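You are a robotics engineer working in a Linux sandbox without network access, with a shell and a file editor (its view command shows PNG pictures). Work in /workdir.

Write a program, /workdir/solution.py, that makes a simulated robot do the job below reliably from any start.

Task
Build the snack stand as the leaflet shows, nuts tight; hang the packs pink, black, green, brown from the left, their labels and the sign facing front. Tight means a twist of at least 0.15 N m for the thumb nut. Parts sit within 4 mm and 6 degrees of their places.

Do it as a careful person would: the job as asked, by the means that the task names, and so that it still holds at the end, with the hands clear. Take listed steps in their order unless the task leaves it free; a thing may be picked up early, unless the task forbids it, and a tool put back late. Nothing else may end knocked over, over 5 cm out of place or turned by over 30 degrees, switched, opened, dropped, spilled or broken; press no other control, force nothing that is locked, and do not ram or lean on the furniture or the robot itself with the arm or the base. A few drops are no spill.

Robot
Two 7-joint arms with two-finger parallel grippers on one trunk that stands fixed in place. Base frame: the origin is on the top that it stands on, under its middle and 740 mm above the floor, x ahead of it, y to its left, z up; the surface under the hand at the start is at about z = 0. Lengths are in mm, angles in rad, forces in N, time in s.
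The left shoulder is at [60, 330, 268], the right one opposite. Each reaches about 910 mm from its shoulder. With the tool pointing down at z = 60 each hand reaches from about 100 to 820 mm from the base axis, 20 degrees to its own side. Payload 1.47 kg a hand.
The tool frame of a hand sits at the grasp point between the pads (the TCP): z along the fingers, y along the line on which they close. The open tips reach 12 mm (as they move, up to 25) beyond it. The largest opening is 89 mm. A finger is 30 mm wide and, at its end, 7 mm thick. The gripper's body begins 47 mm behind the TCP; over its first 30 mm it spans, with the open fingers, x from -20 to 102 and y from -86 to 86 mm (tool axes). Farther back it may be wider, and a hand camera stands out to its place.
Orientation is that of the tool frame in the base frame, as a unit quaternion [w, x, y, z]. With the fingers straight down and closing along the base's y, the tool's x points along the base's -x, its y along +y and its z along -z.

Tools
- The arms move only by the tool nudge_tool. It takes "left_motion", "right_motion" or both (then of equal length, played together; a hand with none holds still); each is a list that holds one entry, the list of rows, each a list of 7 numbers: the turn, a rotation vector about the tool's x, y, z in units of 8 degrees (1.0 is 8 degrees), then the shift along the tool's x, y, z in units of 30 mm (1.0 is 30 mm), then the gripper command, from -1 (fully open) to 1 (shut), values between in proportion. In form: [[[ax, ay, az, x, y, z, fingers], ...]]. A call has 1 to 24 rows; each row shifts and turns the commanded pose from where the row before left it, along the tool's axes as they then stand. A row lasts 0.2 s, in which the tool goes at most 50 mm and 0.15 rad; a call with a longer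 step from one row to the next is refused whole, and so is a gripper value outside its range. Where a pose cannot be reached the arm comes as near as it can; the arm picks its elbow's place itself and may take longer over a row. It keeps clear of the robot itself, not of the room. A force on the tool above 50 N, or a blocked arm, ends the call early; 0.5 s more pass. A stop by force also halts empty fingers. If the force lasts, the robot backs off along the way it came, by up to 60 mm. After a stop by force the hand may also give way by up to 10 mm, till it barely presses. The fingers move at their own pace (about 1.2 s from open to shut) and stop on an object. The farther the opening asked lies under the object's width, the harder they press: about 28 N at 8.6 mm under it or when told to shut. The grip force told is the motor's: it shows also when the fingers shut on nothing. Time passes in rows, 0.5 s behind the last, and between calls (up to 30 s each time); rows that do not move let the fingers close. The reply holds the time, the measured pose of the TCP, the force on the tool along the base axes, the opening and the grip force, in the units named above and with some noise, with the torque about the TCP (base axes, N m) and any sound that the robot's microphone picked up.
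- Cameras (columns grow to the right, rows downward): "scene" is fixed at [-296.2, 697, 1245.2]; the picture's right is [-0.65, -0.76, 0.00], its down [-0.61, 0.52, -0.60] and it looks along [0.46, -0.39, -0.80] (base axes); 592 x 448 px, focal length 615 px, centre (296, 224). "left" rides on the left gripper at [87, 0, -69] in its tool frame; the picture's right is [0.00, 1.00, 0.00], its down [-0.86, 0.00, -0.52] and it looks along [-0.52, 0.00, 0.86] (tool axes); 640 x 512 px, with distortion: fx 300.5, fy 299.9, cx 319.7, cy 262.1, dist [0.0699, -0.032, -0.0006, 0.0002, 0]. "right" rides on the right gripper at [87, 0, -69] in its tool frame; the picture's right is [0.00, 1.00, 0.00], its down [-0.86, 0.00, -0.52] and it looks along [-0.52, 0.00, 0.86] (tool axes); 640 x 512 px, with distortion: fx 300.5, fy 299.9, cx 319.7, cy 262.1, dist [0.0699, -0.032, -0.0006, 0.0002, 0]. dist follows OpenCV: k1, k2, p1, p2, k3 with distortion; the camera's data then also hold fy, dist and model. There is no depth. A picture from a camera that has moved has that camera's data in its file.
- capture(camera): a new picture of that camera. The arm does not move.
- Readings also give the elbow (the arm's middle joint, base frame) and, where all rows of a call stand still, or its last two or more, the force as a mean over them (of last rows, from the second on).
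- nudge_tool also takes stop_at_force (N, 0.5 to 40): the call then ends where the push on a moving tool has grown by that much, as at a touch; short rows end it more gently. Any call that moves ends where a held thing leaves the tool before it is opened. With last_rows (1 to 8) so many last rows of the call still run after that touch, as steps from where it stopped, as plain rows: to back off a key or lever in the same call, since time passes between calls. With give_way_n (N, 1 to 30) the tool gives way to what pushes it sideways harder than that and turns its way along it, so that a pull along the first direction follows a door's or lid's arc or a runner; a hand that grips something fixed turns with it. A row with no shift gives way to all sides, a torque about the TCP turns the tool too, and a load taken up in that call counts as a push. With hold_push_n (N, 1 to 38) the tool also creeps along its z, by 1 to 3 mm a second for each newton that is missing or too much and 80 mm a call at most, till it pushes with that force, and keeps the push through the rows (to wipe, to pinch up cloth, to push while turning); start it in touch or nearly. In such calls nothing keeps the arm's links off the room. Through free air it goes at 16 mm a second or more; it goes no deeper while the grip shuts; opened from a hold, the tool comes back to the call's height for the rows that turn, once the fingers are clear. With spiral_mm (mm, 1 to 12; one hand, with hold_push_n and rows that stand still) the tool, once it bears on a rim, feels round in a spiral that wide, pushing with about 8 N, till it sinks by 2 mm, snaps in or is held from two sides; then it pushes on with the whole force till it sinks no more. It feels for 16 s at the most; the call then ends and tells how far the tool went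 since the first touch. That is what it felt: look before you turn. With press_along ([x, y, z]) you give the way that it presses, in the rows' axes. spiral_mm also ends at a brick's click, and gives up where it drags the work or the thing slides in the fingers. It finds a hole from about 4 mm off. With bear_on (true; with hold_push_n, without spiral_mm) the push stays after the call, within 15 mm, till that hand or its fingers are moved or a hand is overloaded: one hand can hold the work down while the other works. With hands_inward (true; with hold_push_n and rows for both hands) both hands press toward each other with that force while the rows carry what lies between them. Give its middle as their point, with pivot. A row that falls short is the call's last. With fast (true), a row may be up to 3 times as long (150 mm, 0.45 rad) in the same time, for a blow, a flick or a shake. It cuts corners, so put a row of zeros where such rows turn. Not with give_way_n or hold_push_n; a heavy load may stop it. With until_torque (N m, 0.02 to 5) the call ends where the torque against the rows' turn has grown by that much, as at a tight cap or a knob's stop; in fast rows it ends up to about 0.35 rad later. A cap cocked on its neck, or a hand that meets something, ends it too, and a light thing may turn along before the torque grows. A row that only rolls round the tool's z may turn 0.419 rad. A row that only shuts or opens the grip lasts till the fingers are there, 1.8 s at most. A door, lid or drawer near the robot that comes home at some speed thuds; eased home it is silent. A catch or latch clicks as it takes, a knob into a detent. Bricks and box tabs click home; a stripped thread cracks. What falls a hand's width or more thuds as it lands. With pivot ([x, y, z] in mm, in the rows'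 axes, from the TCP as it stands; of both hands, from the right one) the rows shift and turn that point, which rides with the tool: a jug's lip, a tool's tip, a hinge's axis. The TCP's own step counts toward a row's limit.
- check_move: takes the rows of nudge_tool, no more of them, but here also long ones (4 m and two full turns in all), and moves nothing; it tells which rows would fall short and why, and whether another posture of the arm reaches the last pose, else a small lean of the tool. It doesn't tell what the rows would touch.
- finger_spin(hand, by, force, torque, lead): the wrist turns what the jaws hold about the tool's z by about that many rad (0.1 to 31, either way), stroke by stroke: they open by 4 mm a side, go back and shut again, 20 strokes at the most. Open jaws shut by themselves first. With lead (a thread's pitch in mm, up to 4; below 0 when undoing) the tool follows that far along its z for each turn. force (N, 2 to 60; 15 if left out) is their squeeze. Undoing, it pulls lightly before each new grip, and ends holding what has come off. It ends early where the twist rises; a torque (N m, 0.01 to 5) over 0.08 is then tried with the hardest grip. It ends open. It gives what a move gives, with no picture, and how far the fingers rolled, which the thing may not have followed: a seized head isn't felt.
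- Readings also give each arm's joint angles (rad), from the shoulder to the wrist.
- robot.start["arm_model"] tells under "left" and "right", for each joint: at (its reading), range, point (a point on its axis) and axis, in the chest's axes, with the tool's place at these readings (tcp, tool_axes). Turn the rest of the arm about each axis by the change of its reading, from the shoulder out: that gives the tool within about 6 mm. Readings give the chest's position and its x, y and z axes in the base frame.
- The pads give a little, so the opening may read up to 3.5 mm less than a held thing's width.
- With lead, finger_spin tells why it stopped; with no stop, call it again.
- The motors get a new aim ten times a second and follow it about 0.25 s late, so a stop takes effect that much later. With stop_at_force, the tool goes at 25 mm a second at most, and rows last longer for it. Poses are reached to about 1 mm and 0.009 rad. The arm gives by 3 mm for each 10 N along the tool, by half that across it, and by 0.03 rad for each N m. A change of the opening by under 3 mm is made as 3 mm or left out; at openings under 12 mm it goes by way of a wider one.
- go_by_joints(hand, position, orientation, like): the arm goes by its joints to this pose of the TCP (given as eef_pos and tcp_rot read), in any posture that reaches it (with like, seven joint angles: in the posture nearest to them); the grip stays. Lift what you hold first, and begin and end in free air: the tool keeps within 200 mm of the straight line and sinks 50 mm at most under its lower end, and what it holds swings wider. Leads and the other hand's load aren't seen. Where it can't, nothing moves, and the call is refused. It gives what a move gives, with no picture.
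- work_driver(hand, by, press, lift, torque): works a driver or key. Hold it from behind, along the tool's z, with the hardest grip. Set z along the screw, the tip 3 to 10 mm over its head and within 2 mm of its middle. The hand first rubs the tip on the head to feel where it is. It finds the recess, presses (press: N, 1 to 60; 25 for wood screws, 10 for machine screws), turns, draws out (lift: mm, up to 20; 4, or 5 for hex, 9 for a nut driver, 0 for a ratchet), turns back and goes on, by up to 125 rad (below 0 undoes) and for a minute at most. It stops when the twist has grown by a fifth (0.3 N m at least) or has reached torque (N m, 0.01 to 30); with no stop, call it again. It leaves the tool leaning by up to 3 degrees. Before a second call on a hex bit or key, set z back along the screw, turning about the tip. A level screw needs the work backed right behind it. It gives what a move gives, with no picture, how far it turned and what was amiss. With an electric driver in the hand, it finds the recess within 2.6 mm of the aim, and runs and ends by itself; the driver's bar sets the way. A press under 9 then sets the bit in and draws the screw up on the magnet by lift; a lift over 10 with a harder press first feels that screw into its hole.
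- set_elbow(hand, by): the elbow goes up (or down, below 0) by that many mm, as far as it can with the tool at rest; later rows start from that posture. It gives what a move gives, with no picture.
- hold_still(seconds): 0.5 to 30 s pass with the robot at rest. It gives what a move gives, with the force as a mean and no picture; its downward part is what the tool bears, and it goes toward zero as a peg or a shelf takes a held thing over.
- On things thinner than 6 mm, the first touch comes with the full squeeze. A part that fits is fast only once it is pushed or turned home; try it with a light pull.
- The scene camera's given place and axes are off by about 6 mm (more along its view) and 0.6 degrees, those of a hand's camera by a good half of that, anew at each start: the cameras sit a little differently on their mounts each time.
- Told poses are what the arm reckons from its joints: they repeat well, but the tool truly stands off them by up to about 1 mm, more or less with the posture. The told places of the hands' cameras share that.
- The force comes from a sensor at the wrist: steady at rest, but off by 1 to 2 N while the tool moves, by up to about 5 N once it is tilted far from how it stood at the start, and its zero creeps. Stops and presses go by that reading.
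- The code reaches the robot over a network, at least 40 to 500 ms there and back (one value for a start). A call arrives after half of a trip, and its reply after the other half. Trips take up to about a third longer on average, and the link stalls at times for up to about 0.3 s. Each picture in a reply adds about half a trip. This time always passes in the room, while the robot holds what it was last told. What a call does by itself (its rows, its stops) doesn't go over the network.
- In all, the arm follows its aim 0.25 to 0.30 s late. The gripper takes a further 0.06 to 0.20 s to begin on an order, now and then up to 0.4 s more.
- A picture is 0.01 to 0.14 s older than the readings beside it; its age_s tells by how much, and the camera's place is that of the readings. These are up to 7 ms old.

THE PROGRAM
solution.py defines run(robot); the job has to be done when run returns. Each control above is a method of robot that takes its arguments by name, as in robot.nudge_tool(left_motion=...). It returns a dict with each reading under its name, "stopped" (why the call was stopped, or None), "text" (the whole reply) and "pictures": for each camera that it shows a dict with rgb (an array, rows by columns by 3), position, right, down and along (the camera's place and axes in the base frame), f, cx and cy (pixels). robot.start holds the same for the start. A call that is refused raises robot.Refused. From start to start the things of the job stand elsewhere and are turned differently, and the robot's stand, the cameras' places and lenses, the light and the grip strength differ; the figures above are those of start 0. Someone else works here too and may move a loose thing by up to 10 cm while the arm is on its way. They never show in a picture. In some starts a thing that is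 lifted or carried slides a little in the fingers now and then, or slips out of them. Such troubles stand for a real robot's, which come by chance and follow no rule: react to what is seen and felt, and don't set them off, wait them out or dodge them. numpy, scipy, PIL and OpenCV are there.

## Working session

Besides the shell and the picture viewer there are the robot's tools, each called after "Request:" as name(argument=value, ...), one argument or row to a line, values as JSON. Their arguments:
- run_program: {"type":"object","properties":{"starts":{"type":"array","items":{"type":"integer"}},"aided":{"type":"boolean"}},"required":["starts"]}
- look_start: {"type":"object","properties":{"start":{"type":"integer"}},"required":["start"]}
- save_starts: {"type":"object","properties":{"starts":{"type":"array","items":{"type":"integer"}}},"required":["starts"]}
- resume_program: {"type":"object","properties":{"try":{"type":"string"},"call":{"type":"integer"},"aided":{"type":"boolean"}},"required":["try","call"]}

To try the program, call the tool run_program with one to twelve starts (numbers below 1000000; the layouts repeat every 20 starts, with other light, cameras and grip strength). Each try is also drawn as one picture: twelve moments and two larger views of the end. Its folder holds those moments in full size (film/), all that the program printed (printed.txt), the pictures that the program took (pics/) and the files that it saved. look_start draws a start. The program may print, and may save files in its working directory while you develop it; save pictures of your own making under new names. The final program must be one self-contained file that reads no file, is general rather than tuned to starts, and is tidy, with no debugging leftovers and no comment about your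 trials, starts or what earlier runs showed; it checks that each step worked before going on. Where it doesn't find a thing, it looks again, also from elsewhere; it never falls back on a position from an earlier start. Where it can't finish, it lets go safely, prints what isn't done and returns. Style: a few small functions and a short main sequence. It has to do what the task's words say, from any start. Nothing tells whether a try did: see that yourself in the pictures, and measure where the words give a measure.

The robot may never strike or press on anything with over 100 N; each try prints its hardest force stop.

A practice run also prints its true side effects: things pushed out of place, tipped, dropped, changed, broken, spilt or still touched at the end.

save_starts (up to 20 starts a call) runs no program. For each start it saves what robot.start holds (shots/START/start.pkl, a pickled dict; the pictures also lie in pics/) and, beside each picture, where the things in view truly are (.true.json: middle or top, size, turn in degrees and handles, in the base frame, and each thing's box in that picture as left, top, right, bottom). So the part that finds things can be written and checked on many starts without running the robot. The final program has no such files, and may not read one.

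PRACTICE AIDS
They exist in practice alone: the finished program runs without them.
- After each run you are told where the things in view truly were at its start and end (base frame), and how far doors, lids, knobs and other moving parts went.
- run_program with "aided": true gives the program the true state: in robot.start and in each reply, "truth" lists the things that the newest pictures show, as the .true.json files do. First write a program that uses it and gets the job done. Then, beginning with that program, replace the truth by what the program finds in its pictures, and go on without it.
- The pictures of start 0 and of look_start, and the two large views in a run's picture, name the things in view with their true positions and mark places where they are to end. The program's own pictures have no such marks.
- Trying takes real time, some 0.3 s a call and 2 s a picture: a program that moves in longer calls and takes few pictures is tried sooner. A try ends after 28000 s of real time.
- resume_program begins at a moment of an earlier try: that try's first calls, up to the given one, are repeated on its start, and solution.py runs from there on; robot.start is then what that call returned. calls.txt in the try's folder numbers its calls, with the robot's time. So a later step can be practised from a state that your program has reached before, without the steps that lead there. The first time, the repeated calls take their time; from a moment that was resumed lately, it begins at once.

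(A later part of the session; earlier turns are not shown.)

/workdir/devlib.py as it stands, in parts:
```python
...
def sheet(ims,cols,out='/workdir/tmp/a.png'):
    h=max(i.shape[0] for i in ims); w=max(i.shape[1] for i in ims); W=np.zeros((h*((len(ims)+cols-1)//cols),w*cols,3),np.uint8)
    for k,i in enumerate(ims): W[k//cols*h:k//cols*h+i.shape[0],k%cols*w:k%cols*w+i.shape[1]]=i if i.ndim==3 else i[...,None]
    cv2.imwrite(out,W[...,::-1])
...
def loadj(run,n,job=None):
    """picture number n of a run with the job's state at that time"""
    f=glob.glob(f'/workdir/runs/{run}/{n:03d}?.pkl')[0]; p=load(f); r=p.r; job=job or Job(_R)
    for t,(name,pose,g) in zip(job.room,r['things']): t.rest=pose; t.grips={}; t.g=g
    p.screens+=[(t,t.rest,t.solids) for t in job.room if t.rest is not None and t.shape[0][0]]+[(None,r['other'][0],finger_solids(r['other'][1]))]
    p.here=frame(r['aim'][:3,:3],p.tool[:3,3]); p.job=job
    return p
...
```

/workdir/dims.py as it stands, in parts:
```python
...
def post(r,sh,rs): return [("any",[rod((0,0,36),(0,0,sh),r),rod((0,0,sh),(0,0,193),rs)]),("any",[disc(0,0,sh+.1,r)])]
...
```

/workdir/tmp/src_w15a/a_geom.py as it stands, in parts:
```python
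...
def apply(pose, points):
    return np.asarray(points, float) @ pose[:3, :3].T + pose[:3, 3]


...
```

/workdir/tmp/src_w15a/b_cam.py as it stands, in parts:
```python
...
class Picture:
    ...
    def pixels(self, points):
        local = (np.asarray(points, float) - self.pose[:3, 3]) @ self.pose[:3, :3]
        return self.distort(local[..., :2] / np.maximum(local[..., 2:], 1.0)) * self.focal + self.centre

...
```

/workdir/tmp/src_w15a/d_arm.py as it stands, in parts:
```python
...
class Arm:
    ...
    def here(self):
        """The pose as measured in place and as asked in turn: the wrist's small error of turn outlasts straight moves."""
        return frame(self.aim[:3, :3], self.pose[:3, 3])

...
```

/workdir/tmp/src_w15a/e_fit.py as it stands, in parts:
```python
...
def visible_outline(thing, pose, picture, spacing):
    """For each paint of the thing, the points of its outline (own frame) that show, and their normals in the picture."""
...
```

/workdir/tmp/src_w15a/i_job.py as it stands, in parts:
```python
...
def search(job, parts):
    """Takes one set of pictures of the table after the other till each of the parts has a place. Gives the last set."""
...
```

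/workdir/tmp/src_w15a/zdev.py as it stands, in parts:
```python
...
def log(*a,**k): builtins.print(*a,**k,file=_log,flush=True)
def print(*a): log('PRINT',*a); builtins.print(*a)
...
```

```bash
cd /workdir; awk '/-- step 1/{f=1} f' runs/053_start281/log.txt | grep -vE "go_by|round up|spot |picture" | cut -c1-230 | head -120
```

```text
-- step 1 set_post
    * post check [422.5 258.    3.5] y3.5 z[-0. -0.] 0.79 [ 1.176 -0.243 -0.464  0.013 -0.003  0.   ]
  #54 l nudge1 t147.1 p[433.  257.9 300.4] y-0.1 z[0.156 0.002] w33.2/0 F[ 0.2 -0.5 -0.4] M[0.08 0.01 0.  ]    
    * post check [422.6 258.2   3.5] y3.5 z[-0.003 -0.   ] 0.74 [ 0.099  0.218 -0.008 -0.015 -0.189  0.   ]
  #57 l nudge5 t150.9 p[421.9 258.7 196.4] y3.6 z[-0.     0.002] w32.8/0 F[ 0.  -0.2  0. ] M[0.03 0.   0.  ]  {'stop_at_force': 6}  
  #58 l nudge9 t153.5 p[422.5 258.6 171.7] y3.6 z[-0.     0.002] w32.8/0 F[0.1 0.  0. ] M[0. 0. 0.]  {'stop_at_force': 6}  
  #59 l nudge1 t155.1 p[422.4 258.6 171.7] y3.6 z[0.002 0.002] w16.0/24 F[0.3 0.  0.1] M[0.   0.02 0.  ]    
  #60 l nudge9 t157.6 p[422.1 258.2 241.2] y3.6 z[0.002 0.   ] w0.0/19 F[0.1 0.  0. ] M[ 0.    0.01 -0.01]   stopped in row 9 (left hand): the held thing left the tool; the commanded pose is now the measured one 
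PRINT post: it slipped from the left hand
  #61 l nudge1 t159.1 p[422.2 258.1 240.8] y3.6 z[0.002 0.002] w14.1/0 F[ 0.3 -0.3  0. ] M[ 0.04  0.05 -0.01]    
  #62 l nudge12 t162.3 p[421.5 258.3 301.8] y3.6 z[0.002 0.002] w14.1/0 F[ 0.  -0.2 -0.3] M[ 0.04 -0.02 -0.01]  {'stop_at_force': 10}  
  #64 l nudge1 t169.7 p[160.3 329.8 599.7] y-120.1 z[-0.003  0.001] w88.8/0 F[ 0.4 -0.1 -0.1] M[0.03 0.05 0.  ]    
  #72 r nudge1 t187.2 p[ 159.6 -329.9  599.9] y120.0 z[0.001 0.002] w88.8/0 F[ 0.1  0.2 -0.2] M[-0.03  0.02  0.01]    
    * post check [423.4 258.    3.8] y3.5 z[ 0.001 -0.001] 0.78 [ 1.902 -0.181 -0.187  0.034  0.052 -0.   ]
  #93 l nudge1 t264.3 p[433.1 258.2 300.6] y0.1 z[ 0.156 -0.002] w31.5/0 F[-0.3 -0.4  0. ] M[ 0.07 -0.06  0.  ]    
    * post check [423.6 258.    3.9] y3.5 z[0.002 0.   ] 0.65 [ 0.141 -0.041  0.033 -0.032  0.061  0.   ]
  #96 l nudge4 t267.9 p[423.9 258.1 196.8] y3.6 z[0. 0.] w31.5/0 F[ 0.  -0.1  0.3] M[ 0.03 -0.02  0.  ]  {'stop_at_force': 6}  
  #97 l nudge9 t270.6 p[423.8 257.8 171.9] y3.6 z[0. 0.] w31.5/0 F[-0.1  0.1  0.4] M[ 0.01 -0.03  0.  ]  {'stop_at_force': 6}  
  #98 l nudge1 t272.2 p[423.8 257.8 171.7] y3.6 z[0. 0.] w16.0/24 F[-0.3  0.1  0.5] M[ 0.01 -0.04  0.  ]    
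  #99 l nudge9 t274.8 p[423.6 258.3 242.1] y3.6 z[ 0.    -0.002] w16.0/24 F[-0.2  0.2 -0.4] M[-0.02 -0.04  0.  ]    
  #101 l nudge6 t279.4 p[ 262.2 -257.9  218.8] y0.2 z[-0.002 -0.002] w16.0/24 F[-0.3 -0.2 -0.7] M[ 0.03 -0.02  0.  ]  {'stop_at_force': 5}  
    * post in hand [ 255.6 -257.8   50.1] y-0.0 z[ 0.04  -0.004] 0.21 [-0.099 -0.649  0.86  -0.254  2.297  0.029]
    * post slid? [ 324.  -257.3   59.8] y-0.5 z[-0.359  0.005] 0.23 0.37 [ -1.475   1.448   2.233   0.199 -21.052   0.536]
    * socket check [ 260.2 -257.9   36. ] y1.7 z[-0. -0.] 0.8 [-2.033 -0.18   0.    -0.    -0.     0.   ]
  #103 l nudge6 t283.8 p[ 259.5 -259.7  231.2] y0.2 z[-0.354  0.004] w16.0/24 F[-0.4 -0.2 -0.3] M[ 0.02 -0.09  0.  ]    
  #104 l nudge23 t286.1 p[ 259.6 -259.7  224.6] y0.1 z[-0.354  0.006] w16.0/24 F[-0.7 -0.1  0.9] M[ 0.01 -0.11  0.  ]  {'stop_at_force': 3.5} stopped in row 8 (left hand): the force on the tool changed by as much as was asked; the
    * enter 25.02
  #105 l nudge1 t287.2 p[ 259.5 -259.6  227.2] y0.0 z[-0.354  0.004] w16.0/24 F[-0.6  0.  -0.6] M[ 0.   -0.12  0.01]    
  #106 l nudge1 t288.3 p[ 258.7 -260.1  227.9] y0.0 z[-0.354  0.004] w16.0/24 F[-0.6 -0.1 -0.6] M[ 0.02 -0.11  0.  ]    
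  #107 l nudge24 t290.2 p[ 258.6 -260.   224.5] y0.0 z[-0.354  0.004] w16.0/24 F[-0.5  0.2  0.8] M[-0.03 -0.1   0.02]  {'stop_at_force': 3.5} stopped in row 6 (left hand): the force on the tool changed by as much as was asked; the
    * enter 24.92
  #108 l nudge1 t291.2 p[ 258.7 -260.1  227.4] y0.0 z[-0.354  0.004] w16.0/24 F[-0.6  0.  -0.6] M[ 0.   -0.12  0.01]    
  #109 l nudge1 t292.2 p[ 259.4 -259.6  227.8] y0.1 z[-0.356  0.006] w16.0/24 F[-0.6  0.3 -0.4] M[-0.04 -0.12  0.04]    
  #110 l nudge24 t294.1 p[ 259.4 -260.1  224.7] y0.1 z[-0.356  0.006] w16.0/24 F[-0.6  0.2  0.6] M[-0.02 -0.1   0.01]  {'stop_at_force': 3.5} stopped in row 6 (left hand): the force on the tool changed by as much as was asked; the
    * enter 25.12
  #111 l nudge1 t295.2 p[ 259.4 -260.   227.1] y0.1 z[-0.356  0.006] w16.0/24 F[-0.9  0.  -0.4] M[-0.01 -0.15  0.  ]    
  #112 l nudge1 t296.2 p[ 259.3 -259.1  228.1] y0.0 z[-0.354  0.004] w16.0/24 F[-0.9  0.2 -0.4] M[-0.03 -0.16  0.02]    
  #113 l nudge23 t298.1 p[ 259.  -258.7  224.6] y0.2 z[-0.356  0.004] w16.0/24 F[-0.4  0.   0.6] M[-0.01 -0.08  0.02]  {'stop_at_force': 3.5} stopped in row 6 (left hand): the force on the tool changed by as much as was asked; the
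    * enter 25.02
  #114 l nudge1 t299.4 p[ 259.  -258.5  227.3] y0.2 z[-0.356  0.004] w16.0/24 F[-0.5  0.2 -0.6] M[-0.03 -0.1   0.01]    
  #115 l nudge1 t300.4 p[ 260.2 -259.6  228. ] y0.2 z[-0.356  0.004] w16.0/24 F[-0.4  0.5 -0.3] M[-0.08 -0.1   0.03]    
  #116 l nudge23 t302.4 p[ 260.2 -259.9  224.6] y0.0 z[-0.354  0.004] w16.0/24 F[-0.5  0.2  1. ] M[-0.03 -0.11  0.02]  {'stop_at_force': 3.5} stopped in row 6 (left hand): the force on the tool changed by as much as was asked; the
    * enter 25.02
  #117 l nudge1 t303.4 p[ 259.9 -260.   227.3] y0.0 z[-0.354  0.004] w16.0/24 F[-0.3  0.1 -0.2] M[-0.01 -0.09  0.02]    
  #118 l nudge1 t304.5 p[ 258.4 -260.2  227.5] y0.0 z[-0.354  0.004] w16.0/24 F[-0.5  0.3 -0.2] M[-0.04 -0.12  0.02]    
  #119 l nudge24 t306.5 p[ 257.9 -260.1  224.7] y0.0 z[-0.354  0.004] w16.0/24 F[-0.5 -0.3  0.9] M[ 0.03 -0.15 -0.01]  {'stop_at_force': 3.5} stopped in row 6 (left hand): the force on the tool changed by as much as was asked; the
    * enter 25.12
  #120 l nudge1 t307.6 p[ 257.8 -260.2  226.8] y0.0 z[-0.356  0.004] w16.0/24 F[-0.6 -0.1 -0.2] M[ 0.01 -0.15  0.  ]    
  #121 l nudge1 t308.6 p[ 258.7 -259.   227.8] y0.0 z[-0.356  0.004] w16.0/24 F[-0.6  0.1 -0.5] M[-0.01 -0.13  0.01]    
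  #122 l nudge24 t310.5 p[ 258.4 -258.8  224.6] y0.0 z[-0.354  0.004] w16.0/24 F[-0.6  0.4  0.8] M[ 0.01 -0.16  0.01]  {'stop_at_force': 3.5} stopped in row 6 (left hand): the force on the tool changed by as much as was asked; the
    * enter 25.02
  #123 l nudge1 t311.5 p[ 258.5 -258.9  227.2] y0.0 z[-0.362  0.004] w16.0/24 F[-0.9  0.1 -0.3] M[-0.01 -0.17  0.02]    
  #124 l nudge1 t312.5 p[ 259.7 -260.1  226.7] y0.0 z[-0.362  0.004] w16.0/24 F[-0.6 -0.3 -0.4] M[ 0.04 -0.12 -0.01]    
  #125 l nudge23 t314.5 p[ 259.9 -260.7  224.6] y0.0 z[-0.362  0.004] w16.0/24 F[-0.7 -0.1  0.8] M[ 0.03 -0.13 -0.01]  {'stop_at_force': 3.5} stopped in row 6 (left hand): the force on the tool changed by as much as was asked; the
    * enter 25.02
  #126 l nudge1 t315.5 p[ 259.6 -260.3  227.2] y0.0 z[-0.362  0.004] w16.0/24 F[-0.6  0.  -0.4] M[ 0.01 -0.12  0.  ]    
  #127 l nudge1 t316.7 p[ 260.1 -258.6  227.2] y0.2 z[-0.362  0.004] w16.0/24 F[-0.9  0.3 -0.7] M[-0.05 -0.16  0.02]    
  #128 l nudge23 t318.7 p[ 259.6 -258.9  224.5] y0.0 z[-0.36   0.004] w16.0/24 F[-0.6 -0.1  0.8] M[ 0.   -0.17 -0.01]  {'stop_at_force': 3.5} stopped in row 6 (left hand): the force on the tool changed by as much as was asked; the
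    * enter 24.92
  #129 l nudge1 t319.7 p[ 259.6 -258.6  227.4] y0.0 z[-0.362  0.004] w16.0/24 F[-0.5  0.2 -0.4] M[-0.03 -0.1   0.01]    
  #130 l nudge1 t320.9 p[ 257.3 -259.1  228. ] y0.0 z[-0.362  0.004] w16.0/24 F[-0.5  0.1 -0.1] M[-0.01 -0.13  0.01]    
  #131 l nudge24 t322.8 p[ 257.3 -258.9  224.5] y0.0 z[-0.362  0.004] w16.0/23 F[-0.5  0.   0.7] M[-0.01 -0.13  0.  ]  {'stop_at_force': 3.5} stopped in row 6 (left hand): the force on the tool changed by as much as was asked; the
    * enter 24.92
  #132 l nudge1 t323.9 p[ 257.1 -259.2  227.1] y0.0 z[-0.362  0.004] w16.0/24 F[-0.3  0.4 -0.4] M[-0.07 -0.08  0.03]    
  #133 l nudge1 t324.9 p[ 259.3 -260.8  227.4] y0.0 z[-0.362  0.004] w16.0/24 F[-0.8  0.1 -0.2] M[-0.03 -0.16  0.01]    
  #134 l nudge23 t326.9 p[ 259.1 -261.4  224.3] y0.0 z[-0.362  0.004] w16.0/24 F[-0.9  0.1  0.8] M[-0.01 -0.14  0.01]  {'stop_at_force': 3.5} stopped in row 6 (left hand): the force on the tool changed by as much as was asked; the
    * enter 24.72
  #135 l nudge1 t328.0 p[ 259.  -261.1  227. ] y0.0 z[-0.362  0.004] w16.0/24 F[-0.6 -0.1 -0.5] M[ 0.01 -0.12  0.01]    
  #136 l nudge1 t329.0 p[ 259.9 -257.7  228.1] y0.0 z[-0.362  0.004] w16.0/24 F[-0.6 -0.1 -0.1] M[ 0.01 -0.15  0.  ]    
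  #137 l nudge24 t330.9 p[ 259.  -258.2  224.6] y0.0 z[-0.362  0.004] w16.0/24 F[-0.7  0.   0.9] M[-0.02 -0.14  0.02]  {'stop_at_force': 3.5} stopped in row 6 (left hand): the force on the tool changed by as much as was asked; the
    * enter 25.02
  #138 l nudge1 t332.0 p[ 258.8 -258.1  227.1] y0.0 z[-0.362  0.004] w16.0/24 F[-0.5  0.1 -0.4] M[-0.02 -0.11  0.01]    
  #139 l nudge1 t333.0 p[ 260.2 -259.4  227.1] y0.0 z[-0.362  0.004] w16.0/24 F[-0.6  0.2 -0.6] M[-0.03 -0.12  0.02]    
  #140 l nudge23 t334.9 p[ 260.5 -260.   224.4] y0.0 z[-0.362  0.004] w16.0/24 F[-0.4  0.   0.9] M[-0.01 -0.08  0.02]  {'stop_at_force': 3.5} stopped in row 6 (left hand): the force on the tool changed by as much as was asked; the
    * enter 24.82
  #141 l nudge1 t335.9 p[ 260.2 -259.7  227.2] y0.0 z[-0.362  0.004] w16.0/24 F[-0.4  0.1 -0.3] M[-0.01 -0.09  0.02]    
PRINT post: the post doesn't go in
  #142 l nudge12 t339.2 p[ 261.  -259.9  272.3] y0.0 z[-0.362  0.004] w16.0/24 F[-0.7  0.3 -0.4] M[-0.05 -0.14  0.01]  {'stop_at_force': 12}  
  #144 l nudge6 t342.6 p[ 261.4 -259.5  224.5] y0.6 z[-0.362  0.   ] w16.0/24 F[-0.8  0.4  4.6] M[ 0.08 -0.06  0.03]  {'stop_at_force': 5}  
    * post in hand [ 257.4 -257.5   54.3] y0.0 z[ 0.025 -0.003] 0.5 [ 0.461  0.044 -0.161 -0.158  1.406 -0.096]
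    * post slid? [ 266.6 -255.4   38.5] y0.3 z[-0.086 -0.024] 0.5 0.83 [ 3.609 -1.391 18.682 -1.09  -4.97  -0.801]
    * socket check [ 260.5 -257.9   36. ] y1.7 z[-0. -0.] 0.77 [-1.753 -0.126  0.     0.    -0.     0.   ]
  #146 l nudge2 t346.2 p[ 271.  -257.2  224. ] y-0.0 z[-0.439 -0.02 ] w16.0/24 F[-1.   0.1  0.5] M[ 0.03 -0.15  0.01]    
  #147 l nudge11 t347.8 p[ 271.  -257.1  224. ] y0.1 z[-0.438 -0.021] w16.0/23 F[-0.9  0.1  0.7] M[-0.02 -0.13  0.01]  {'stop_at_force': 3.5} stopped in row 4 (left hand): the force on the tool changed by as much as was asked; the
    * enter 9.24
  #148 l nudge1 t348.7 p[ 270.9 -257.2  226.6] y0.1 z[-0.436 -0.021] w16.0/24 F[-1.   0.1 -0.5] M[ 0.   -0.18  0.01]    
  #149 l nudge1 t349.8 p[ 271.  -257.2  226.7] y0.1 z[-0.436 -0.021] w16.0/24 F[-0.8 -0.2 -0.3] M[ 0.03 -0.16 -0.02]    
  #150 l nudge15 t352.0 p[ 270.9 -257.3  224. ] y0.1 z[-0.438 -0.021] w16.0/24 F[-0.9  0.   0.9] M[ 0.01 -0.17 -0.01]  {'stop_at_force': 3.5} stopped in row 7 (left hand): the force on the tool changed by as much as was asked; the
    * enter 9.24
  #151 l nudge1 t353.1 p[ 270.7 -257.3  226.7] y0.1 z[-0.436 -0.023] w16.0/23 F[-1.2  0.  -0.4] M[-0.02 -0.21  0.01]    
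  #152 l nudge1 t354.1 p[ 270.8 -258.5  227.3] y0.1 z[-0.436 -0.023] w16.0/24 F[-1.  -0.2 -0.5] M[ 0.02 -0.19  0.  ]    
  #153 l nudge15 t356.3 p[ 271.2 -258.2  224.2] y0.1 z[-0.436 -0.023] w16.0/24 F[-0.6 -0.3  1. ] M[ 0.03 -0.14 -0.01]  {'stop_at_force': 3.5} stopped in row 7 (left hand): the force on the tool changed by as much as was asked; the
    * enter 9.44
  #154 l nudge1 t357.3 p[ 271.4 -258.4  226.9] y0.1 z[-0.436 -0.023] w16.0/24 F[-0.6 -0.1 -0.4] M[ 0.02 -0.14 -0.01]    
  #155 l nudge1 t358.4 p[ 271.3 -257.3  227.6] y0.1 z[-0.436 -0.023] w16.0/24 F[-0.8 -0.1 -0.5] M[ 0.01 -0.16  0.  ]    
  #156 l nudge15 t360.6 p[ 271.4 -257.2  224. ] y0.1 z[-0.438 -0.021] w16.0/24 F[-0.8 -0.2  0.8] M[ 0.03 -0.16 -0.01]  {'stop_at_force': 3.5} stopped in row 7 (left hand): the force on the tool changed by as much as was asked; the
    * enter 9.24
  #157 l nudge1 t361.6 p[ 270.9 -256.9  226.7] y0.1 z[-0.436 -0.021] w16.0/24 F[-0.7 -0.2 -0.3] M[ 0.03 -0.16 -0.01]    
  #158 l nudge1 t362.7 p[ 272.2 -258.1  227.4] y0.1 z[-0.436 -0.021] w16.0/24 F[-0.9 -0.2 -0.4] M[ 0.04 -0.16 -0.02]    
  #159 l nudge15 t364.9 p[ 272.  -258.   224.4] y0.1 z[-0.438 -0.021] w16.0/24 F[-0.7  0.1  1.4] M[-0.01 -0.17  0.01]  {'stop_at_force': 3.5} stopped in row 7 (left hand): the force on the tool changed by as much as was asked; the
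    * enter 9.64
  #160 l nudge1 t365.9 p[ 272.  -258.   226.8] y0.1 z[-0.436 -0.021] w16.0/23 F[-1.  -0.1 -0.1] M[ 0.02 -0.21  0.  ]    
  #161 l nudge1 t367.0 p[ 270.5 -258.2  227.6] y-0.0 z[-0.436 -0.02 ] w16.0/24 F[-0.9  0.  -0.1] M[ 0.  -0.2  0. ]    
  #162 l nudge15 t369.3 p[ 270.5 -258.3  224.1] y0.1 z[-0.438 -0.021] w16.0/24 F[-0.8 -0.2  0.7] M[ 0.02 -0.14 -0.01]  {'stop_at_force': 3.5} stopped in row 8 (left hand): the force on the tool changed by as much as was asked; the
    * enter 9.34
  #163 l nudge1 t370.3 p[ 270.2 -258.3  226.6] y0.1 z[-0.437 -0.023] w16.0/24 F[-0.7 -0.1 -0.4] M[ 0.02 -0.14 -0.01]    
  #164 l nudge1 t371.3 p[ 270.3 -257.4  227.7] y0.1 z[-0.437 -0.023] w16.0/24 F[-0.7 -0.2 -0.4] M[ 0.03 -0.14 -0.02]    
  #165 l nudge15 t373.4 p[ 270.8 -257.1  224.2] y0.1 z[-0.438 -0.021] w16.0/24 F[-0.7 -0.3  1.1] M[ 0.04 -0.14 -0.01]  {'stop_at_force': 3.5} stopped in row 6 (left hand): the force on the tool changed by as much as was asked; the
    * enter 9.44
  #166 l nudge1 t374.5 p[ 270.6 -257.5  226.6] y0.1 z[-0.436 -0.021] w16.0/24 F[-0.7 -0.2 -0.4] M[ 0.03 -0.14 -0.01]    
  #167 l nudge1 t375.5 p[ 272.3 -258.6  226.7] y0.1 z[-0.436 -0.021] w16.0/24 F[-0.8 -0.1 -0.3] M[ 0.01 -0.15 -0.01]    
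  #168 l nudge15 t377.7 p[ 272.  -258.7  223.9] y0.1 z[-0.438 -0.021] w16.0/24 F[-0.6 -0.2  1.3] M[ 0.02 -0.13  0.  ]  {'stop_at_force': 3.5} stopped in row 7 (left hand): the force on the tool changed by as much as was asked; the
    * enter 9.14
  #169 l nudge1 t378.7 p[ 271.8 -258.6  227. ] y0.1 z[-0.436 -0.021] w16.0/24 F[-0.5 -0.2 -0.1] M[ 0.01 -0.14 -0.01]    
  #170 l nudge1 t379.7 p[ 271.8 -257.8  227.2] y0.1 z[-0.436 -0.021] w16.0/23 F[-0.6 -0.5 -0.3] M[ 0.05 -0.15 -0.03]    
  #171 l nudge15 t382.0 p[ 271.6 -257.7  224.2] y0.1 z[-0.438 -0.021] w16.0/24 F[-0.8 -0.4  0.9] M[ 0.04 -0.15 -0.01]  {'stop_at_force': 3.5} stopped in row 8 (left hand): the force on the tool changed by as much as was asked; the
    * enter 9.44
  #172 l nudge1 t383.1 p[ 271.6 -257.7  226.7] y0.1 z[-0.436 -0.021] w16.0/24 F[-0.9 -0.5 -0.1] M[ 0.06 -0.2  -0.02]    
  #173 l nudge1 t384.1 p[ 269.5 -258.   227.5] y-0.0 z[-0.436 -0.02 ] w16.0/24 F[-0.5 -0.2 -0.4] M[ 0.03 -0.12 -0.01]    
  #174 l nudge15 t386.3 p[ 269.7 -258.1  223.9] y-0.0 z[-0.439 -0.02 ] w16.0/24 F[-0.8 -0.4  0.9] M[ 0.01 -0.15 -0.01]  {'stop_at_force': 3.5} stopped in row 7 (left hand): the force on the tool changed by as much as was asked; th
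```

View /workdir/runs/053_start281/film.png

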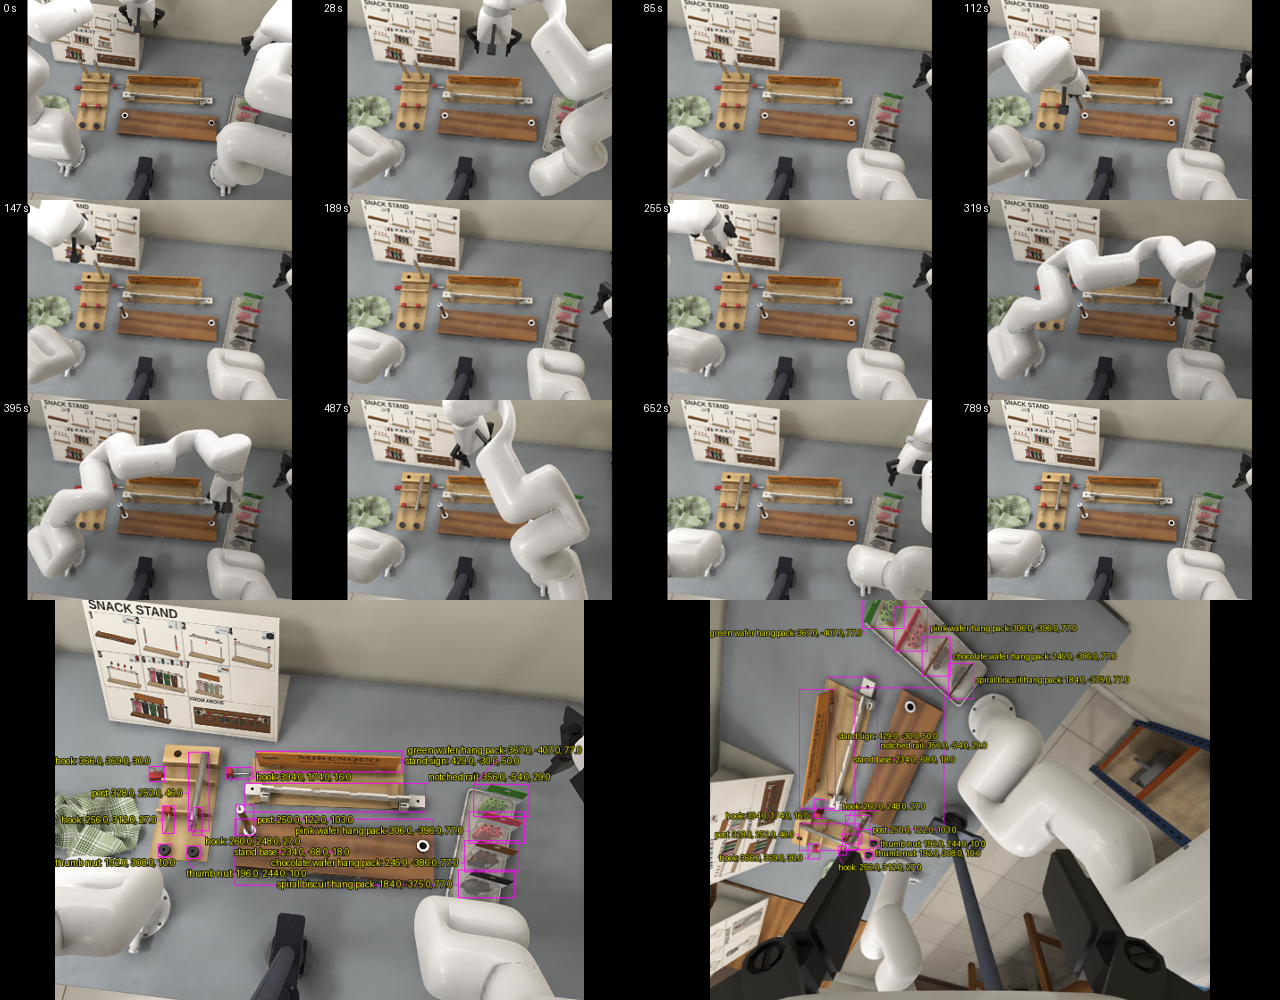

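```bash
cd /workdir && ls runs/053_start281/*.png | head -40 | xargs -n1 basename | tr '\n' ' '; grep -nE "in hand|slid" runs/053_start281/log.txt; cat > tmp/w4.py <<'E'
from devlib import *
run='053_start281'
ims=[]
import re
L=open(f'/workdir/runs/{run}/log.txt').read().split('\n')
ns=[int(re.search(r'#(\d+) picture',L[k-1]).group(1)) for k,l in enumerate(L) if 'post in hand' in l]
print(ns)
for n in ns[:4]:
    p=loadj(run,n); post=[t for t in p.job.posts if t.g][0]; held=p.here@post.g['left']
    ims.append(p.rgb.copy()); 
    im=p.rgb.copy()
    for paint,pts,nn in visible_outline(post,held,p,3):
        for u,v in p.pixels(apply(held,pts)): cv2.circle(im,(int(u),int(v)),1,(0,255,255),-1)
    ims.append(im)
sheet([i[130:470,170:470] for i in ims],4); im=cv2.imread('/workdir/tmp/a.png'); cv2.imwrite('/workdir/tmp/a.png',cv2.resize(im,None,fx=1.4,fy=1.4))
E
./py tmp/w4.py
```

```text
003l.png 005l.png 007l.png 009l.png 014r.png 016r.png 018r.png 020r.png 024r.png 026r.png 029l.png 031l.png 034l.png 043l.png 049l.png 051l.png 053l.png 056l.png 066l.png 068l.png 070l.png 078r.png 080r.png 082r.png 085r.png 087r.png 090l.png 092l.png 095l.png 102l.png 145l.png 188l.png 219l.png 221l.png 223l.png 234r.png 237r.png 239r.png 242r.png 244r.png 63:    * post in hand [250.9 122.   51.9] y0.1 z[-0.006  0.002] 0.83 [ 0.802  0.092 -0.954  0.09  -0.331 -0.082]
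149:    * post in hand [ 255.6 -257.8   50.1] y-0.0 z[ 0.04  -0.004] 0.21 [-0.099 -0.649  0.86  -0.254  2.297  0.029]
150:    * post slid? [ 324.  -257.3   59.8] y-0.5 z[-0.359  0.005] 0.23 0.37 [ -1.475   1.448   2.233   0.199 -21.052   0.536]
209:    * post in hand [ 257.4 -257.5   54.3] y0.0 z[ 0.025 -0.003] 0.5 [ 0.461  0.044 -0.161 -0.158  1.406 -0.096]
210:    * post slid? [ 266.6 -255.4   38.5] y0.3 z[-0.086 -0.024] 0.5 0.83 [ 3.609 -1.391 18.682 -1.09  -4.97  -0.801]
269:    * post in hand [418.3 258.   63. ] y3.6 z[ 0.031 -0.001] 0.69 [-0.615 -0.121  0.413 -0.09   1.646 -0.163]
270:    * post slid? [428.4 258.7  59.3] y4.0 z[-0.021 -0.005] 0.68 0.8 [-2.381 -0.053  3.017  0.059 -1.336 -0.52 ]
[43, 102, 145, 188]
```

View /workdir/tmp/a.png

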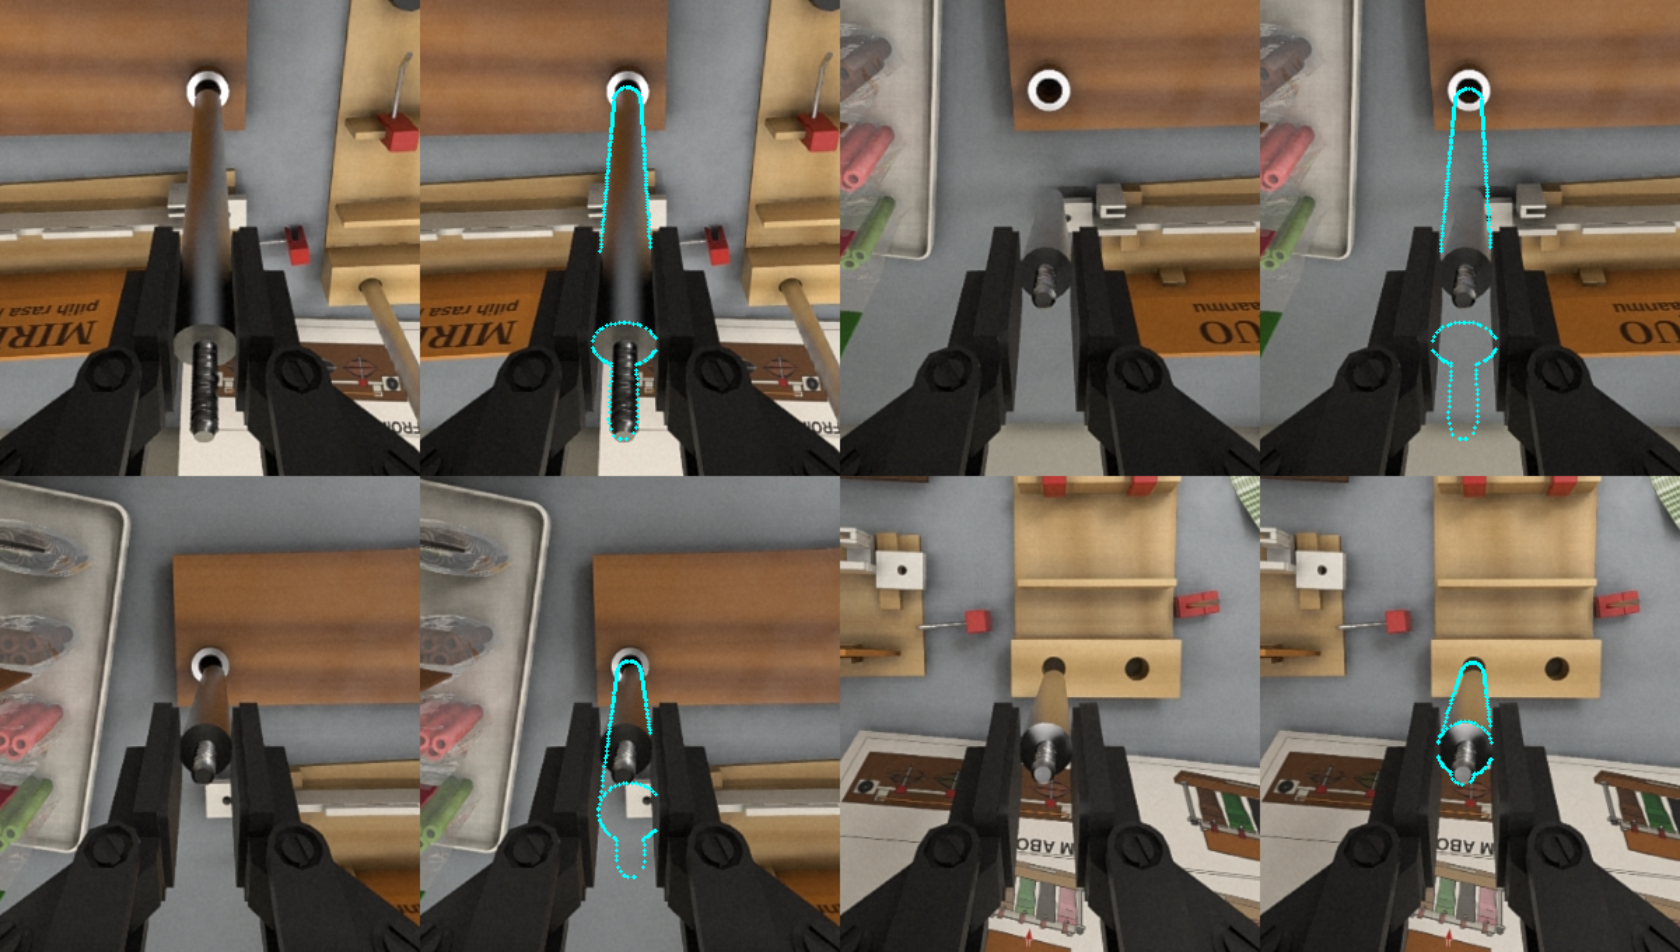

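```bash
cd /workdir && cat > tmp/w5.py <<'E'
import glob,re
import numpy as np
for f in sorted(glob.glob('/workdir/runs/0[3-5][0-9]_start*/log.txt')):
    if f.split('/')[-2]<'036': continue
    L=open(f).read().split('\n')
    for k,l in enumerate(L):
        m=re.match(r'    \* (.*) in hand .* ([\d.]+) \[(.*)\]$',l)
        if not m: continue
        s=float(m.group(2)); d=np.array(m.group(3).split(),float); tag=''
        m2=re.match(r'    \* (.*) slid\? .* ([\d.]+) ([\d.]+) \[(.*)\]$',L[k+1])
        if m2:
            fair,best=float(m2.group(2)),float(m2.group(3)); d2=np.array(m2.group(4).split(),float)
            if max(fair,best)>s+.15: tag=f'TAKEN fair {fair} best {best} {d2.round(1)}'
            elif s<0.45: tag=f'low fair {fair} best {best} {d2.round(1)}'
        if tag or np.abs(d[:3]).max()>4 or np.abs(d[3:]).max()>6:
            pic=re.search(r'picture (\w+)',L[k-1])
            print(f.split('/')[-2],pic and pic.group(1),m.group(1),s,d.round(1),tag)
E
python tmp/w5.py | cut -c1-170 | grep -v " rail \| sign " | head -90;  python tmp/w5.py | grep -c " rail \| sign "
```

```text
036_start200 376l hook 0.32 [ 0.8 -0.1 -0.2  0.2 -1.5 -0. ] low fair 0.32 best 0.31 [ 2.1  0.2 -1.1  2.  -2.8  1.4]
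036_start200 466l black pack 0.41 [-0.6 -0.1 -1.5  0.2  1.1  0.1] low fair 0.48 best 0.53 [-2.8 -0.6  1.   4.5 -1.4 -0.7]
036_start201 319l hook 0.21 [ 1.  -0.1 -0.2 -0.1 -1.6 -0.2] low fair 0.24 best 0.26 [ 1.4  0.3 -1.   0.9 -1.1  1.2]
036_start204 279l hook 0.51 [ 1.1  0.3  1.8  0.6 -1.4 -1.5] TAKEN fair 0.53 best 0.72 [ 0.2  0.1  2.9  0.4  0.  -0.1]
036_start204 340l hook 0.42 [ 0.8 -0.1 -0.1  0.3  1.9  0.4] low fair 0.31 best 0.46 [-3.7  0.2 -0.9  0.5 13.3  0.3]
036_start205 285l hook 0.4 [ 0.5  0.1 -0.4  0.3 -1.1 -0.4] low fair 0.4 best 0.42 [  5.4  -0.1   6.9  -0.4 -15.4   0.3]
036_start205 313l hook 0.27 [ 0.8  0.1 -0.4  0.1 -0.8  0.4] low fair 0.16 best 0.25 [-2.4 -0.3  3.1  3.1 -3.5  1.6]
036_start205 446l black pack 0.45 [ 0.3 -0.1 -1.5  0.2  1.4 -0.1] TAKEN fair 0.42 best 0.62 [ 0.3 -0.1  2.1 -1.1  1.3  0.9]
036_start205 472l green pack 0.8 [-0.8 -0.3  4.9  1.5  2.6  0.5] 
036_start207 363l pink pack 0.75 [-0.9 -0.3  4.1  1.4  3.1  0.7] 
036_start207 387l black pack 0.43 [-0.7  0.   0.6  0.3  3.1 -0.3] low fair 0.47 best 0.48 [-1.8 -0.3  1.9  2.5  2.6 -1.2]
036_start212 393l black pack 0.18 [-1.   0.1  1.8 -0.3 -0.9 -0.1] TAKEN fair 0.43 best 0.83 [-4.4 -0.2  7.7 -2.9  5.9 -1.2]
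036_start213 062l post 0.63 [-0.6 -0.1  0.3  0.1  2.2 -0. ] TAKEN fair 0.63 best 0.82 [ 1.4 -0.  21.2  0.2 -0.7  0. ]
036_start213 273l hook 0.44 [ 1.8 -0.   0.1  0.9 -1.3 -0.5] low fair 0.5 best 0.5 [ 3.8 -0.3  1.7 -0.1 -9.  -0.3]
036_start213 363l hook 0.37 [-0.4  0.   0.   0.3 -0.2  0.1] TAKEN fair 0.47 best 0.55 [ 0.3  0.4  2.5  0.7  1.  -0.2]
036_start214 330l hook 0.48 [-0.  -0.1  1.  -0.1  1.6  0.7] TAKEN fair 0.49 best 0.64 [ 1.4  0.   2.1 -0.1  0.1  0.7]
036_start214 458l hook 0.43 [ 0.6 -0.   0.5  0.2  1.6 -0.1] low fair 0.43 best 0.44 [-5.1 -0.   1.6  0.4 11.1  0.2]
036_start217 289l hook 0.38 [ 0.4 -0.1  0.3 -0.3 -1.   0.5] low fair 0.39 best 0.51 [ 2.4  0.4 -3.   0.9  3.3 -0.3]
037_start203 305l hook 0.43 [-0.3 -0.1 -0.4  0.3  3.2 -0.1] low fair 0.42 best 0.48 [-3.8  0.2  2.3  0.6  5.2 -0.9]
037_start203 333l hook 0.28 [ 0.1  0.1 -0.4  0.   0.6 -0.5] low fair 0.23 best 0.33 [-4.4 -0.1 -0.8  0.4 14.2  1.3]
037_start203 355l hook 0.37 [-0.2 -0.2 -0.5 -0.   0.8  0.9] low fair 0.38 best 0.46 [-1.7  0.5  0.5  0.9  3.3 -1.5]
037_start206 299l hook 0.36 [ 0.2  0.1 -1.6 -0.1  0.4 -0.6] low fair 0.43 best 0.45 [ 0.4  0.4 -2.2  0.4  0.9 -1.4]
037_start206 464l brown pack 0.68 [ 0.5 -0.1  0.6  0.4  1.2  0.2] TAKEN fair 0.73 best 0.85 [ 0.8 -0.1 -0.5  3.8  0.2 -0.2]
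037_start208 359l pink pack 0.78 [-2.5 -0.3  5.7  1.5  3.5  0.5] 
037_start211 368l hook 0.18 [ 0.5 -0.1 -0.   0.7 -0.4  0.3] low fair 0.19 best 0.2 [-0.9 -0.3  1.8  3.1 -1.1  0.7]
037_start215 367l hook 0.33 [-0.4 -0.   0.2 -0.2 -2.8  0.2] low fair 0.32 best 0.47 [-4.8  0.1 -0.8  0.7 14.7  0.5]
037_start216 425l black pack 0.45 [-3.3 -0.1  3.7  0.6  4.2  0.5] TAKEN fair 0.68 best 0.84 [-4.3  0.1  7.7  2.4  4.1  2. ]
037_start221 276l hook 0.39 [-0.1  0.3 -2.3  0.1  1.8 -1.5] TAKEN fair 0.37 best 0.57 [-2.2  0.3  4.4  0.2  5.9 -0.6]
037_start221 305l hook 0.26 [ 0.8  0.1 -0.2 -0.4 -2.2  0.3] low fair 0.2 best 0.22 [-1.  -0.1  1.9  2.7 -3.3  1.1]
037_start225 294l hook 0.27 [ 0.5  0.1 -0.  -0.2 -0.9 -0.1] low fair 0.17 best 0.24 [ 3.5  0.  -2.5 -1.  -2.1 -1.6]
037_start234 320l hook 0.36 [ 0.8  0.  -0.4  0.6  2.4 -0.2] low fair 0.35 best 0.42 [-0.8  0.3  1.3  0.9  3.7  0. ]
037_start234 445l hook 0.29 [-0.5  0.1  0.1 -0.2 -0.9 -0.4] TAKEN fair 0.31 best 0.45 [-4.6 -0.2  1.9 -0.3 11.1  0.4]
038_start220 278l hook 0.44 [-0.4 -0.1  0.4  0.1  0.   0.7] low fair 0.44 best 0.54 [ 0.3  0.2 -1.5  0.5  3.  -1.4]
038_start220 364l hook 0.24 [ 1.4 -0.1  0.5 -0.2 -0.2 -0.2] low fair 0.19 best 0.22 [  6.    0.    5.4   0.7 -15.7   1.2]
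038_start224 049l post 0.61 [-0.6  0.   0.1 -0.2  2.  -0.1] TAKEN fair 0.6 best 0.85 [ 0.5  0.  16.1 -0.2 -0.1 -0.7]
038_start224 273l hook 0.38 [ 0.   0.  -0.1  0.4  0.2  0.4] low fair 0.39 best 0.49 [ 0.9  0.7 -1.9  1.6  3.4 -0.8]
038_start224 310l hook 0.4 [ 0.6 -0.1 -0.4 -0.6  0.3  0.4] low fair 0.41 best 0.43 [-1.2 -0.1 -2.4 -0.9  7.   0.9]
038_start224 332l hook 0.41 [ 0.3 -0.  -0.5  0.2  1.4  0.2] low fair 0.48 best 0.49 [-2.6 -0.  -1.   0.1  8.2 -0.2]
038_start233 361l hook 0.43 [ 1.3 -0.  -0.2  0.6 -2.1 -0.3] low fair 0.44 best 0.44 [ 2.9  0.   1.8  0.2 -9.5  0.3]
038_start233 505l black pack 0.44 [-0.3  0.   1.  -0.1 -1.6  0. ] low fair 0.45 best 0.47 [ 0.4  0.4  2.  -1.5 -1.3 -0.3]
038_start233 557l brown pack 0.63 [-0.6  0.2 -4.  -0.4 -1.8 -0.3] TAKEN fair 0.68 best 0.79 [-1.3  0.3 -2.8 -3.6  0.8  0. ]
038_start237 281l hook 0.43 [ 0.3  0.  -0.9  0.3 -0.1 -0.6] low fair 0.45 best 0.5 [-1.   0.3 -1.8  0.9  3.5 -1.5]
038_start241 281l hook 0.44 [-0.6  0.1 -0.8  0.3  2.8 -0.5] low fair 0.42 best 0.51 [ 1.6  0.2 -4.   0.8  7.5  0.7]
038_start241 307l hook 0.21 [ 1.  -0.2 -0.3 -0.5 -1.4 -1.1] low fair 0.22 best 0.23 [ 2.3 -0.2 -1.  -0.6 -2.8 -1. ]
038_start254 350l hook 0.38 [-0.   0.1  0.3 -0.1 -0.4 -0.2] low fair 0.37 best 0.39 [ 0.7  0.2 -0.7 -0.5 -0.2 -0.6]
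041_start260 043l post 0.64 [-0.4 -0.   0.  -0.3  1.4 -0. ] TAKEN fair 0.65 best 0.87 [ 0.4 -0.  14.3 -0.3 -0.5 -0.5]
041_start260 299l hook 0.5 [ 0.6  0.2  2.   0.  -1.2 -1.4] TAKEN fair 0.51 best 0.69 [-0.1  0.1  2.5  0.1  0.7 -0.3]
041_start260 332l hook 0.44 [-0.   0.1 -1.   0.   1.9 -0.4] low fair 0.46 best 0.46 [ 2.8  0.2 -3.5  0.6  0.6 -0.9]
041_start260 417l hook 0.21 [ 0.6 -0.  -0.4  0.4 -0.5  0.1] low fair 0.24 best 0.23 [ 0.6  0.  -0.4  2.3 -0.6  1.9]
041_start260 439l hook 0.38 [-0.1 -0.1  0.6 -0.1  0.3  0.9] low fair 0.38 best 0.51 [ 1.1  0.4 -1.4  0.4  2.6 -1.3]
041_start263 361l hook 0.37 [ 0.3  0.1 -0.3 -0.5  0.9 -0.1] low fair 0.38 best 0.39 [ 3.6 -0.3 -5.4  0.7  3.   1.5]
041_start265 310l hook 0.27 [ 0.4  0.  -0.   0.4 -1.3  0.3] low fair 0.17 best 0.2 [ 5.9  0.2 -5.9 -2.2 -3.1 -1.3]
041_start265 449l black pack 0.43 [-0.4 -0.1 -1.1  0.2 -1.5  0.2] low fair 0.44 best 0.43 [-2.3 -0.   1.9 -0.4  1.4 -0.6]
041_start266 321l hook 0.42 [ 0.1 -0.1 -0.1 -0.7 -0.4  0.3] low fair 0.45 best 0.52 [ 0.  -0.1 -0.9 -0.8  2.6 -1.9]
041_start274 309l hook 0.31 [ 0.1  0.1  1.  -0.1  0.9 -0.7] TAKEN fair 0.3 best 0.58 [-1.1  0.1  5.   0.3  4.9  1. ]
041_start274 337l hook 0.53 [-0.6  0.   0.7  0.   2.8  1. ] TAKEN fair 0.53 best 0.73 [-0.2 -0.1  3.4  0.1  0.5  0.6]
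041_start274 412l hook 0.37 [-0.2 -0.   0.5 -0.2  0.1 -0.2] low fair 0.39 best 0.46 [-5.3 -0.3  0.1 -0.9 11.  -0.8]
041_start274 493l black pack 0.52 [-1.2 -0.1  1.1  0.5  3.  -0.1] TAKEN fair 0.54 best 0.78 [-2.1 -0.1  4.2  2.1  5.5 -1.1]
041_start275 273l hook 0.43 [ 0.4  0.1  0.6  0.3 -2.1 -0.1] low fair 0.44 best 0.48 [ 2.1  0.3  0.5  0.4 -4.8  0. ]
041_start275 344l hook 0.27 [-0.2 -0.   0.3 -0.  -2.6 -0.2] TAKEN fair 0.29 best 0.49 [-3.   0.1 -1.5  1.   9.5 -0.4]
041_start275 424l black pack 0.38 [-0.3 -0.1 -1.   0.3  1.4  0.1] TAKEN fair 0.47 best 0.55 [-1.4 -0.2  1.7  5.4 -1.  -1. ]
041_start275 453l green pack 0.8 [-0.9 -0.3  5.4  1.5  2.2  0.6] 
041_start276 285l hook 0.37 [-0.  -0.1  1.1  0.  -1.3  0.3] low fair 0.35 best 0.43 [-3.8  0.2 -0.1  0.6  8.2 -2.4]
041_start277 288l hook 0.44 [-0.5  0.1 -1.2  0.   1.4 -0.4] low fair 0.44 best 0.46 [-1.6  0.1 -2.7  0.2  5.9 -1.7]
041_start277 324l hook 0.38 [-0.2  0.1 -0.3 -0.4  2.2 -0.1] low fair 0.38 best 0.4 [-6.5 -0.   5.4 -0.9  6.8  0.8]
041_start278 042l post 0.61 [-1.1 -0.  -0.1 -0.   2.1 -0. ] TAKEN fair 0.62 best 0.8 [-0.5  0.1 15.9  0.1 -0.  -0.2]
053_start280 371l hook 0.14 [ 0.3 -0.3  0.1  0.2 -0.5 -1. ] low fair 0.21 best 0.21 [ 5.4  0.2 -5.4 -3.4 -4.1 -1.6]
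053_start280 443l black pack 0.38 [-0.4 -0.1 -1.5  0.3  1.6  0.2] low fair 0.42 best 0.47 [-4.1 -0.3  2.7  2.1  4.9  0.3]
053_start281 102l post 0.21 [-0.1 -0.6  0.9 -0.3  2.3  0. ] TAKEN fair 0.23 best 0.37 [ -1.5   1.4   2.2   0.2 -21.1   0.5]
053_start281 145l post 0.5 [ 0.5  0.  -0.2 -0.2  1.4 -0.1] TAKEN fair 0.5 best 0.83 [ 3.6 -1.4 18.7 -1.1 -5.  -0.8]
053_start282 307l hook 0.43 [-0.3 -0.  -0.7 -0.1  0.5  0.2] TAKEN fair 0.62 best 0.64 [ 0.   0.4  2.8 -0.3  0.6 -1.5]
053_start283 359l hook 0.35 [ 0.6  0.1 -0.7 -0.5  1.4 -0.1] low fair 0.32 best 0.37 [ 4.5  0.1 -2.8  0.3 -1.7  1.2]
053_start284 283l hook 0.38 [-0.4  0.1  0.2  0.1  1.1 -0.3] low fair 0.46 best 0.49 [-1.1  0.1 -3.8 -0.1  6.7 -2.7]
053_start284 322l hook 0.42 [ 1.1  0.  -0.5 -0.5  0.3  0. ] low fair 0.41 best 0.41 [ 2.2 -0.4 -1.3 -0.5 -0.6 -0.8]
053_start285 314l hook 0.31 [ 0.7 -0.1  0.2 -0.5 -1.  -0.7] low fair 0.32 best 0.34 [ 1.9 -0.1 -0.5 -0.6 -2.5 -0.7]
053_start285 447l black pack 0.35 [-1.2 -0.  -1.7  0.3  1.1 -0.2] low fair 0.39 best 0.41 [-5.2  0.   1.3 -0.4  5.7  0.3]
053_start286 376l hook 0.4 [ 1.8 -0.1  0.2 -0.3  0.5  0.1] low fair 0.26 best 0.46 [ 1.9  0.2  0.   0.2  0.4 -1.8]
053_start287 385l hook 0.51 [ 1.2  0.3  1.4  0.1 -2.4 -1.7] TAKEN fair 0.68 best 0.67 [-0.6 -0.   3.1 -0.3 -0.5 -0.3]
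053_start287 436l black pack 0.44 [-1.1  0.  -1.5 -0.3  1.   0. ] low fair 0.42 best 0.49 [-5.6 -0.5 -0.4  2.6  4.1  0.3]
053_start298 306l hook 0.31 [-0.4 -0.2 -0.6 -0.6 -0.4  0.6] low fair 0.36 best 0.39 [-2.4  0.4 -2.6  0.2  6.4 -1.8]
5
```

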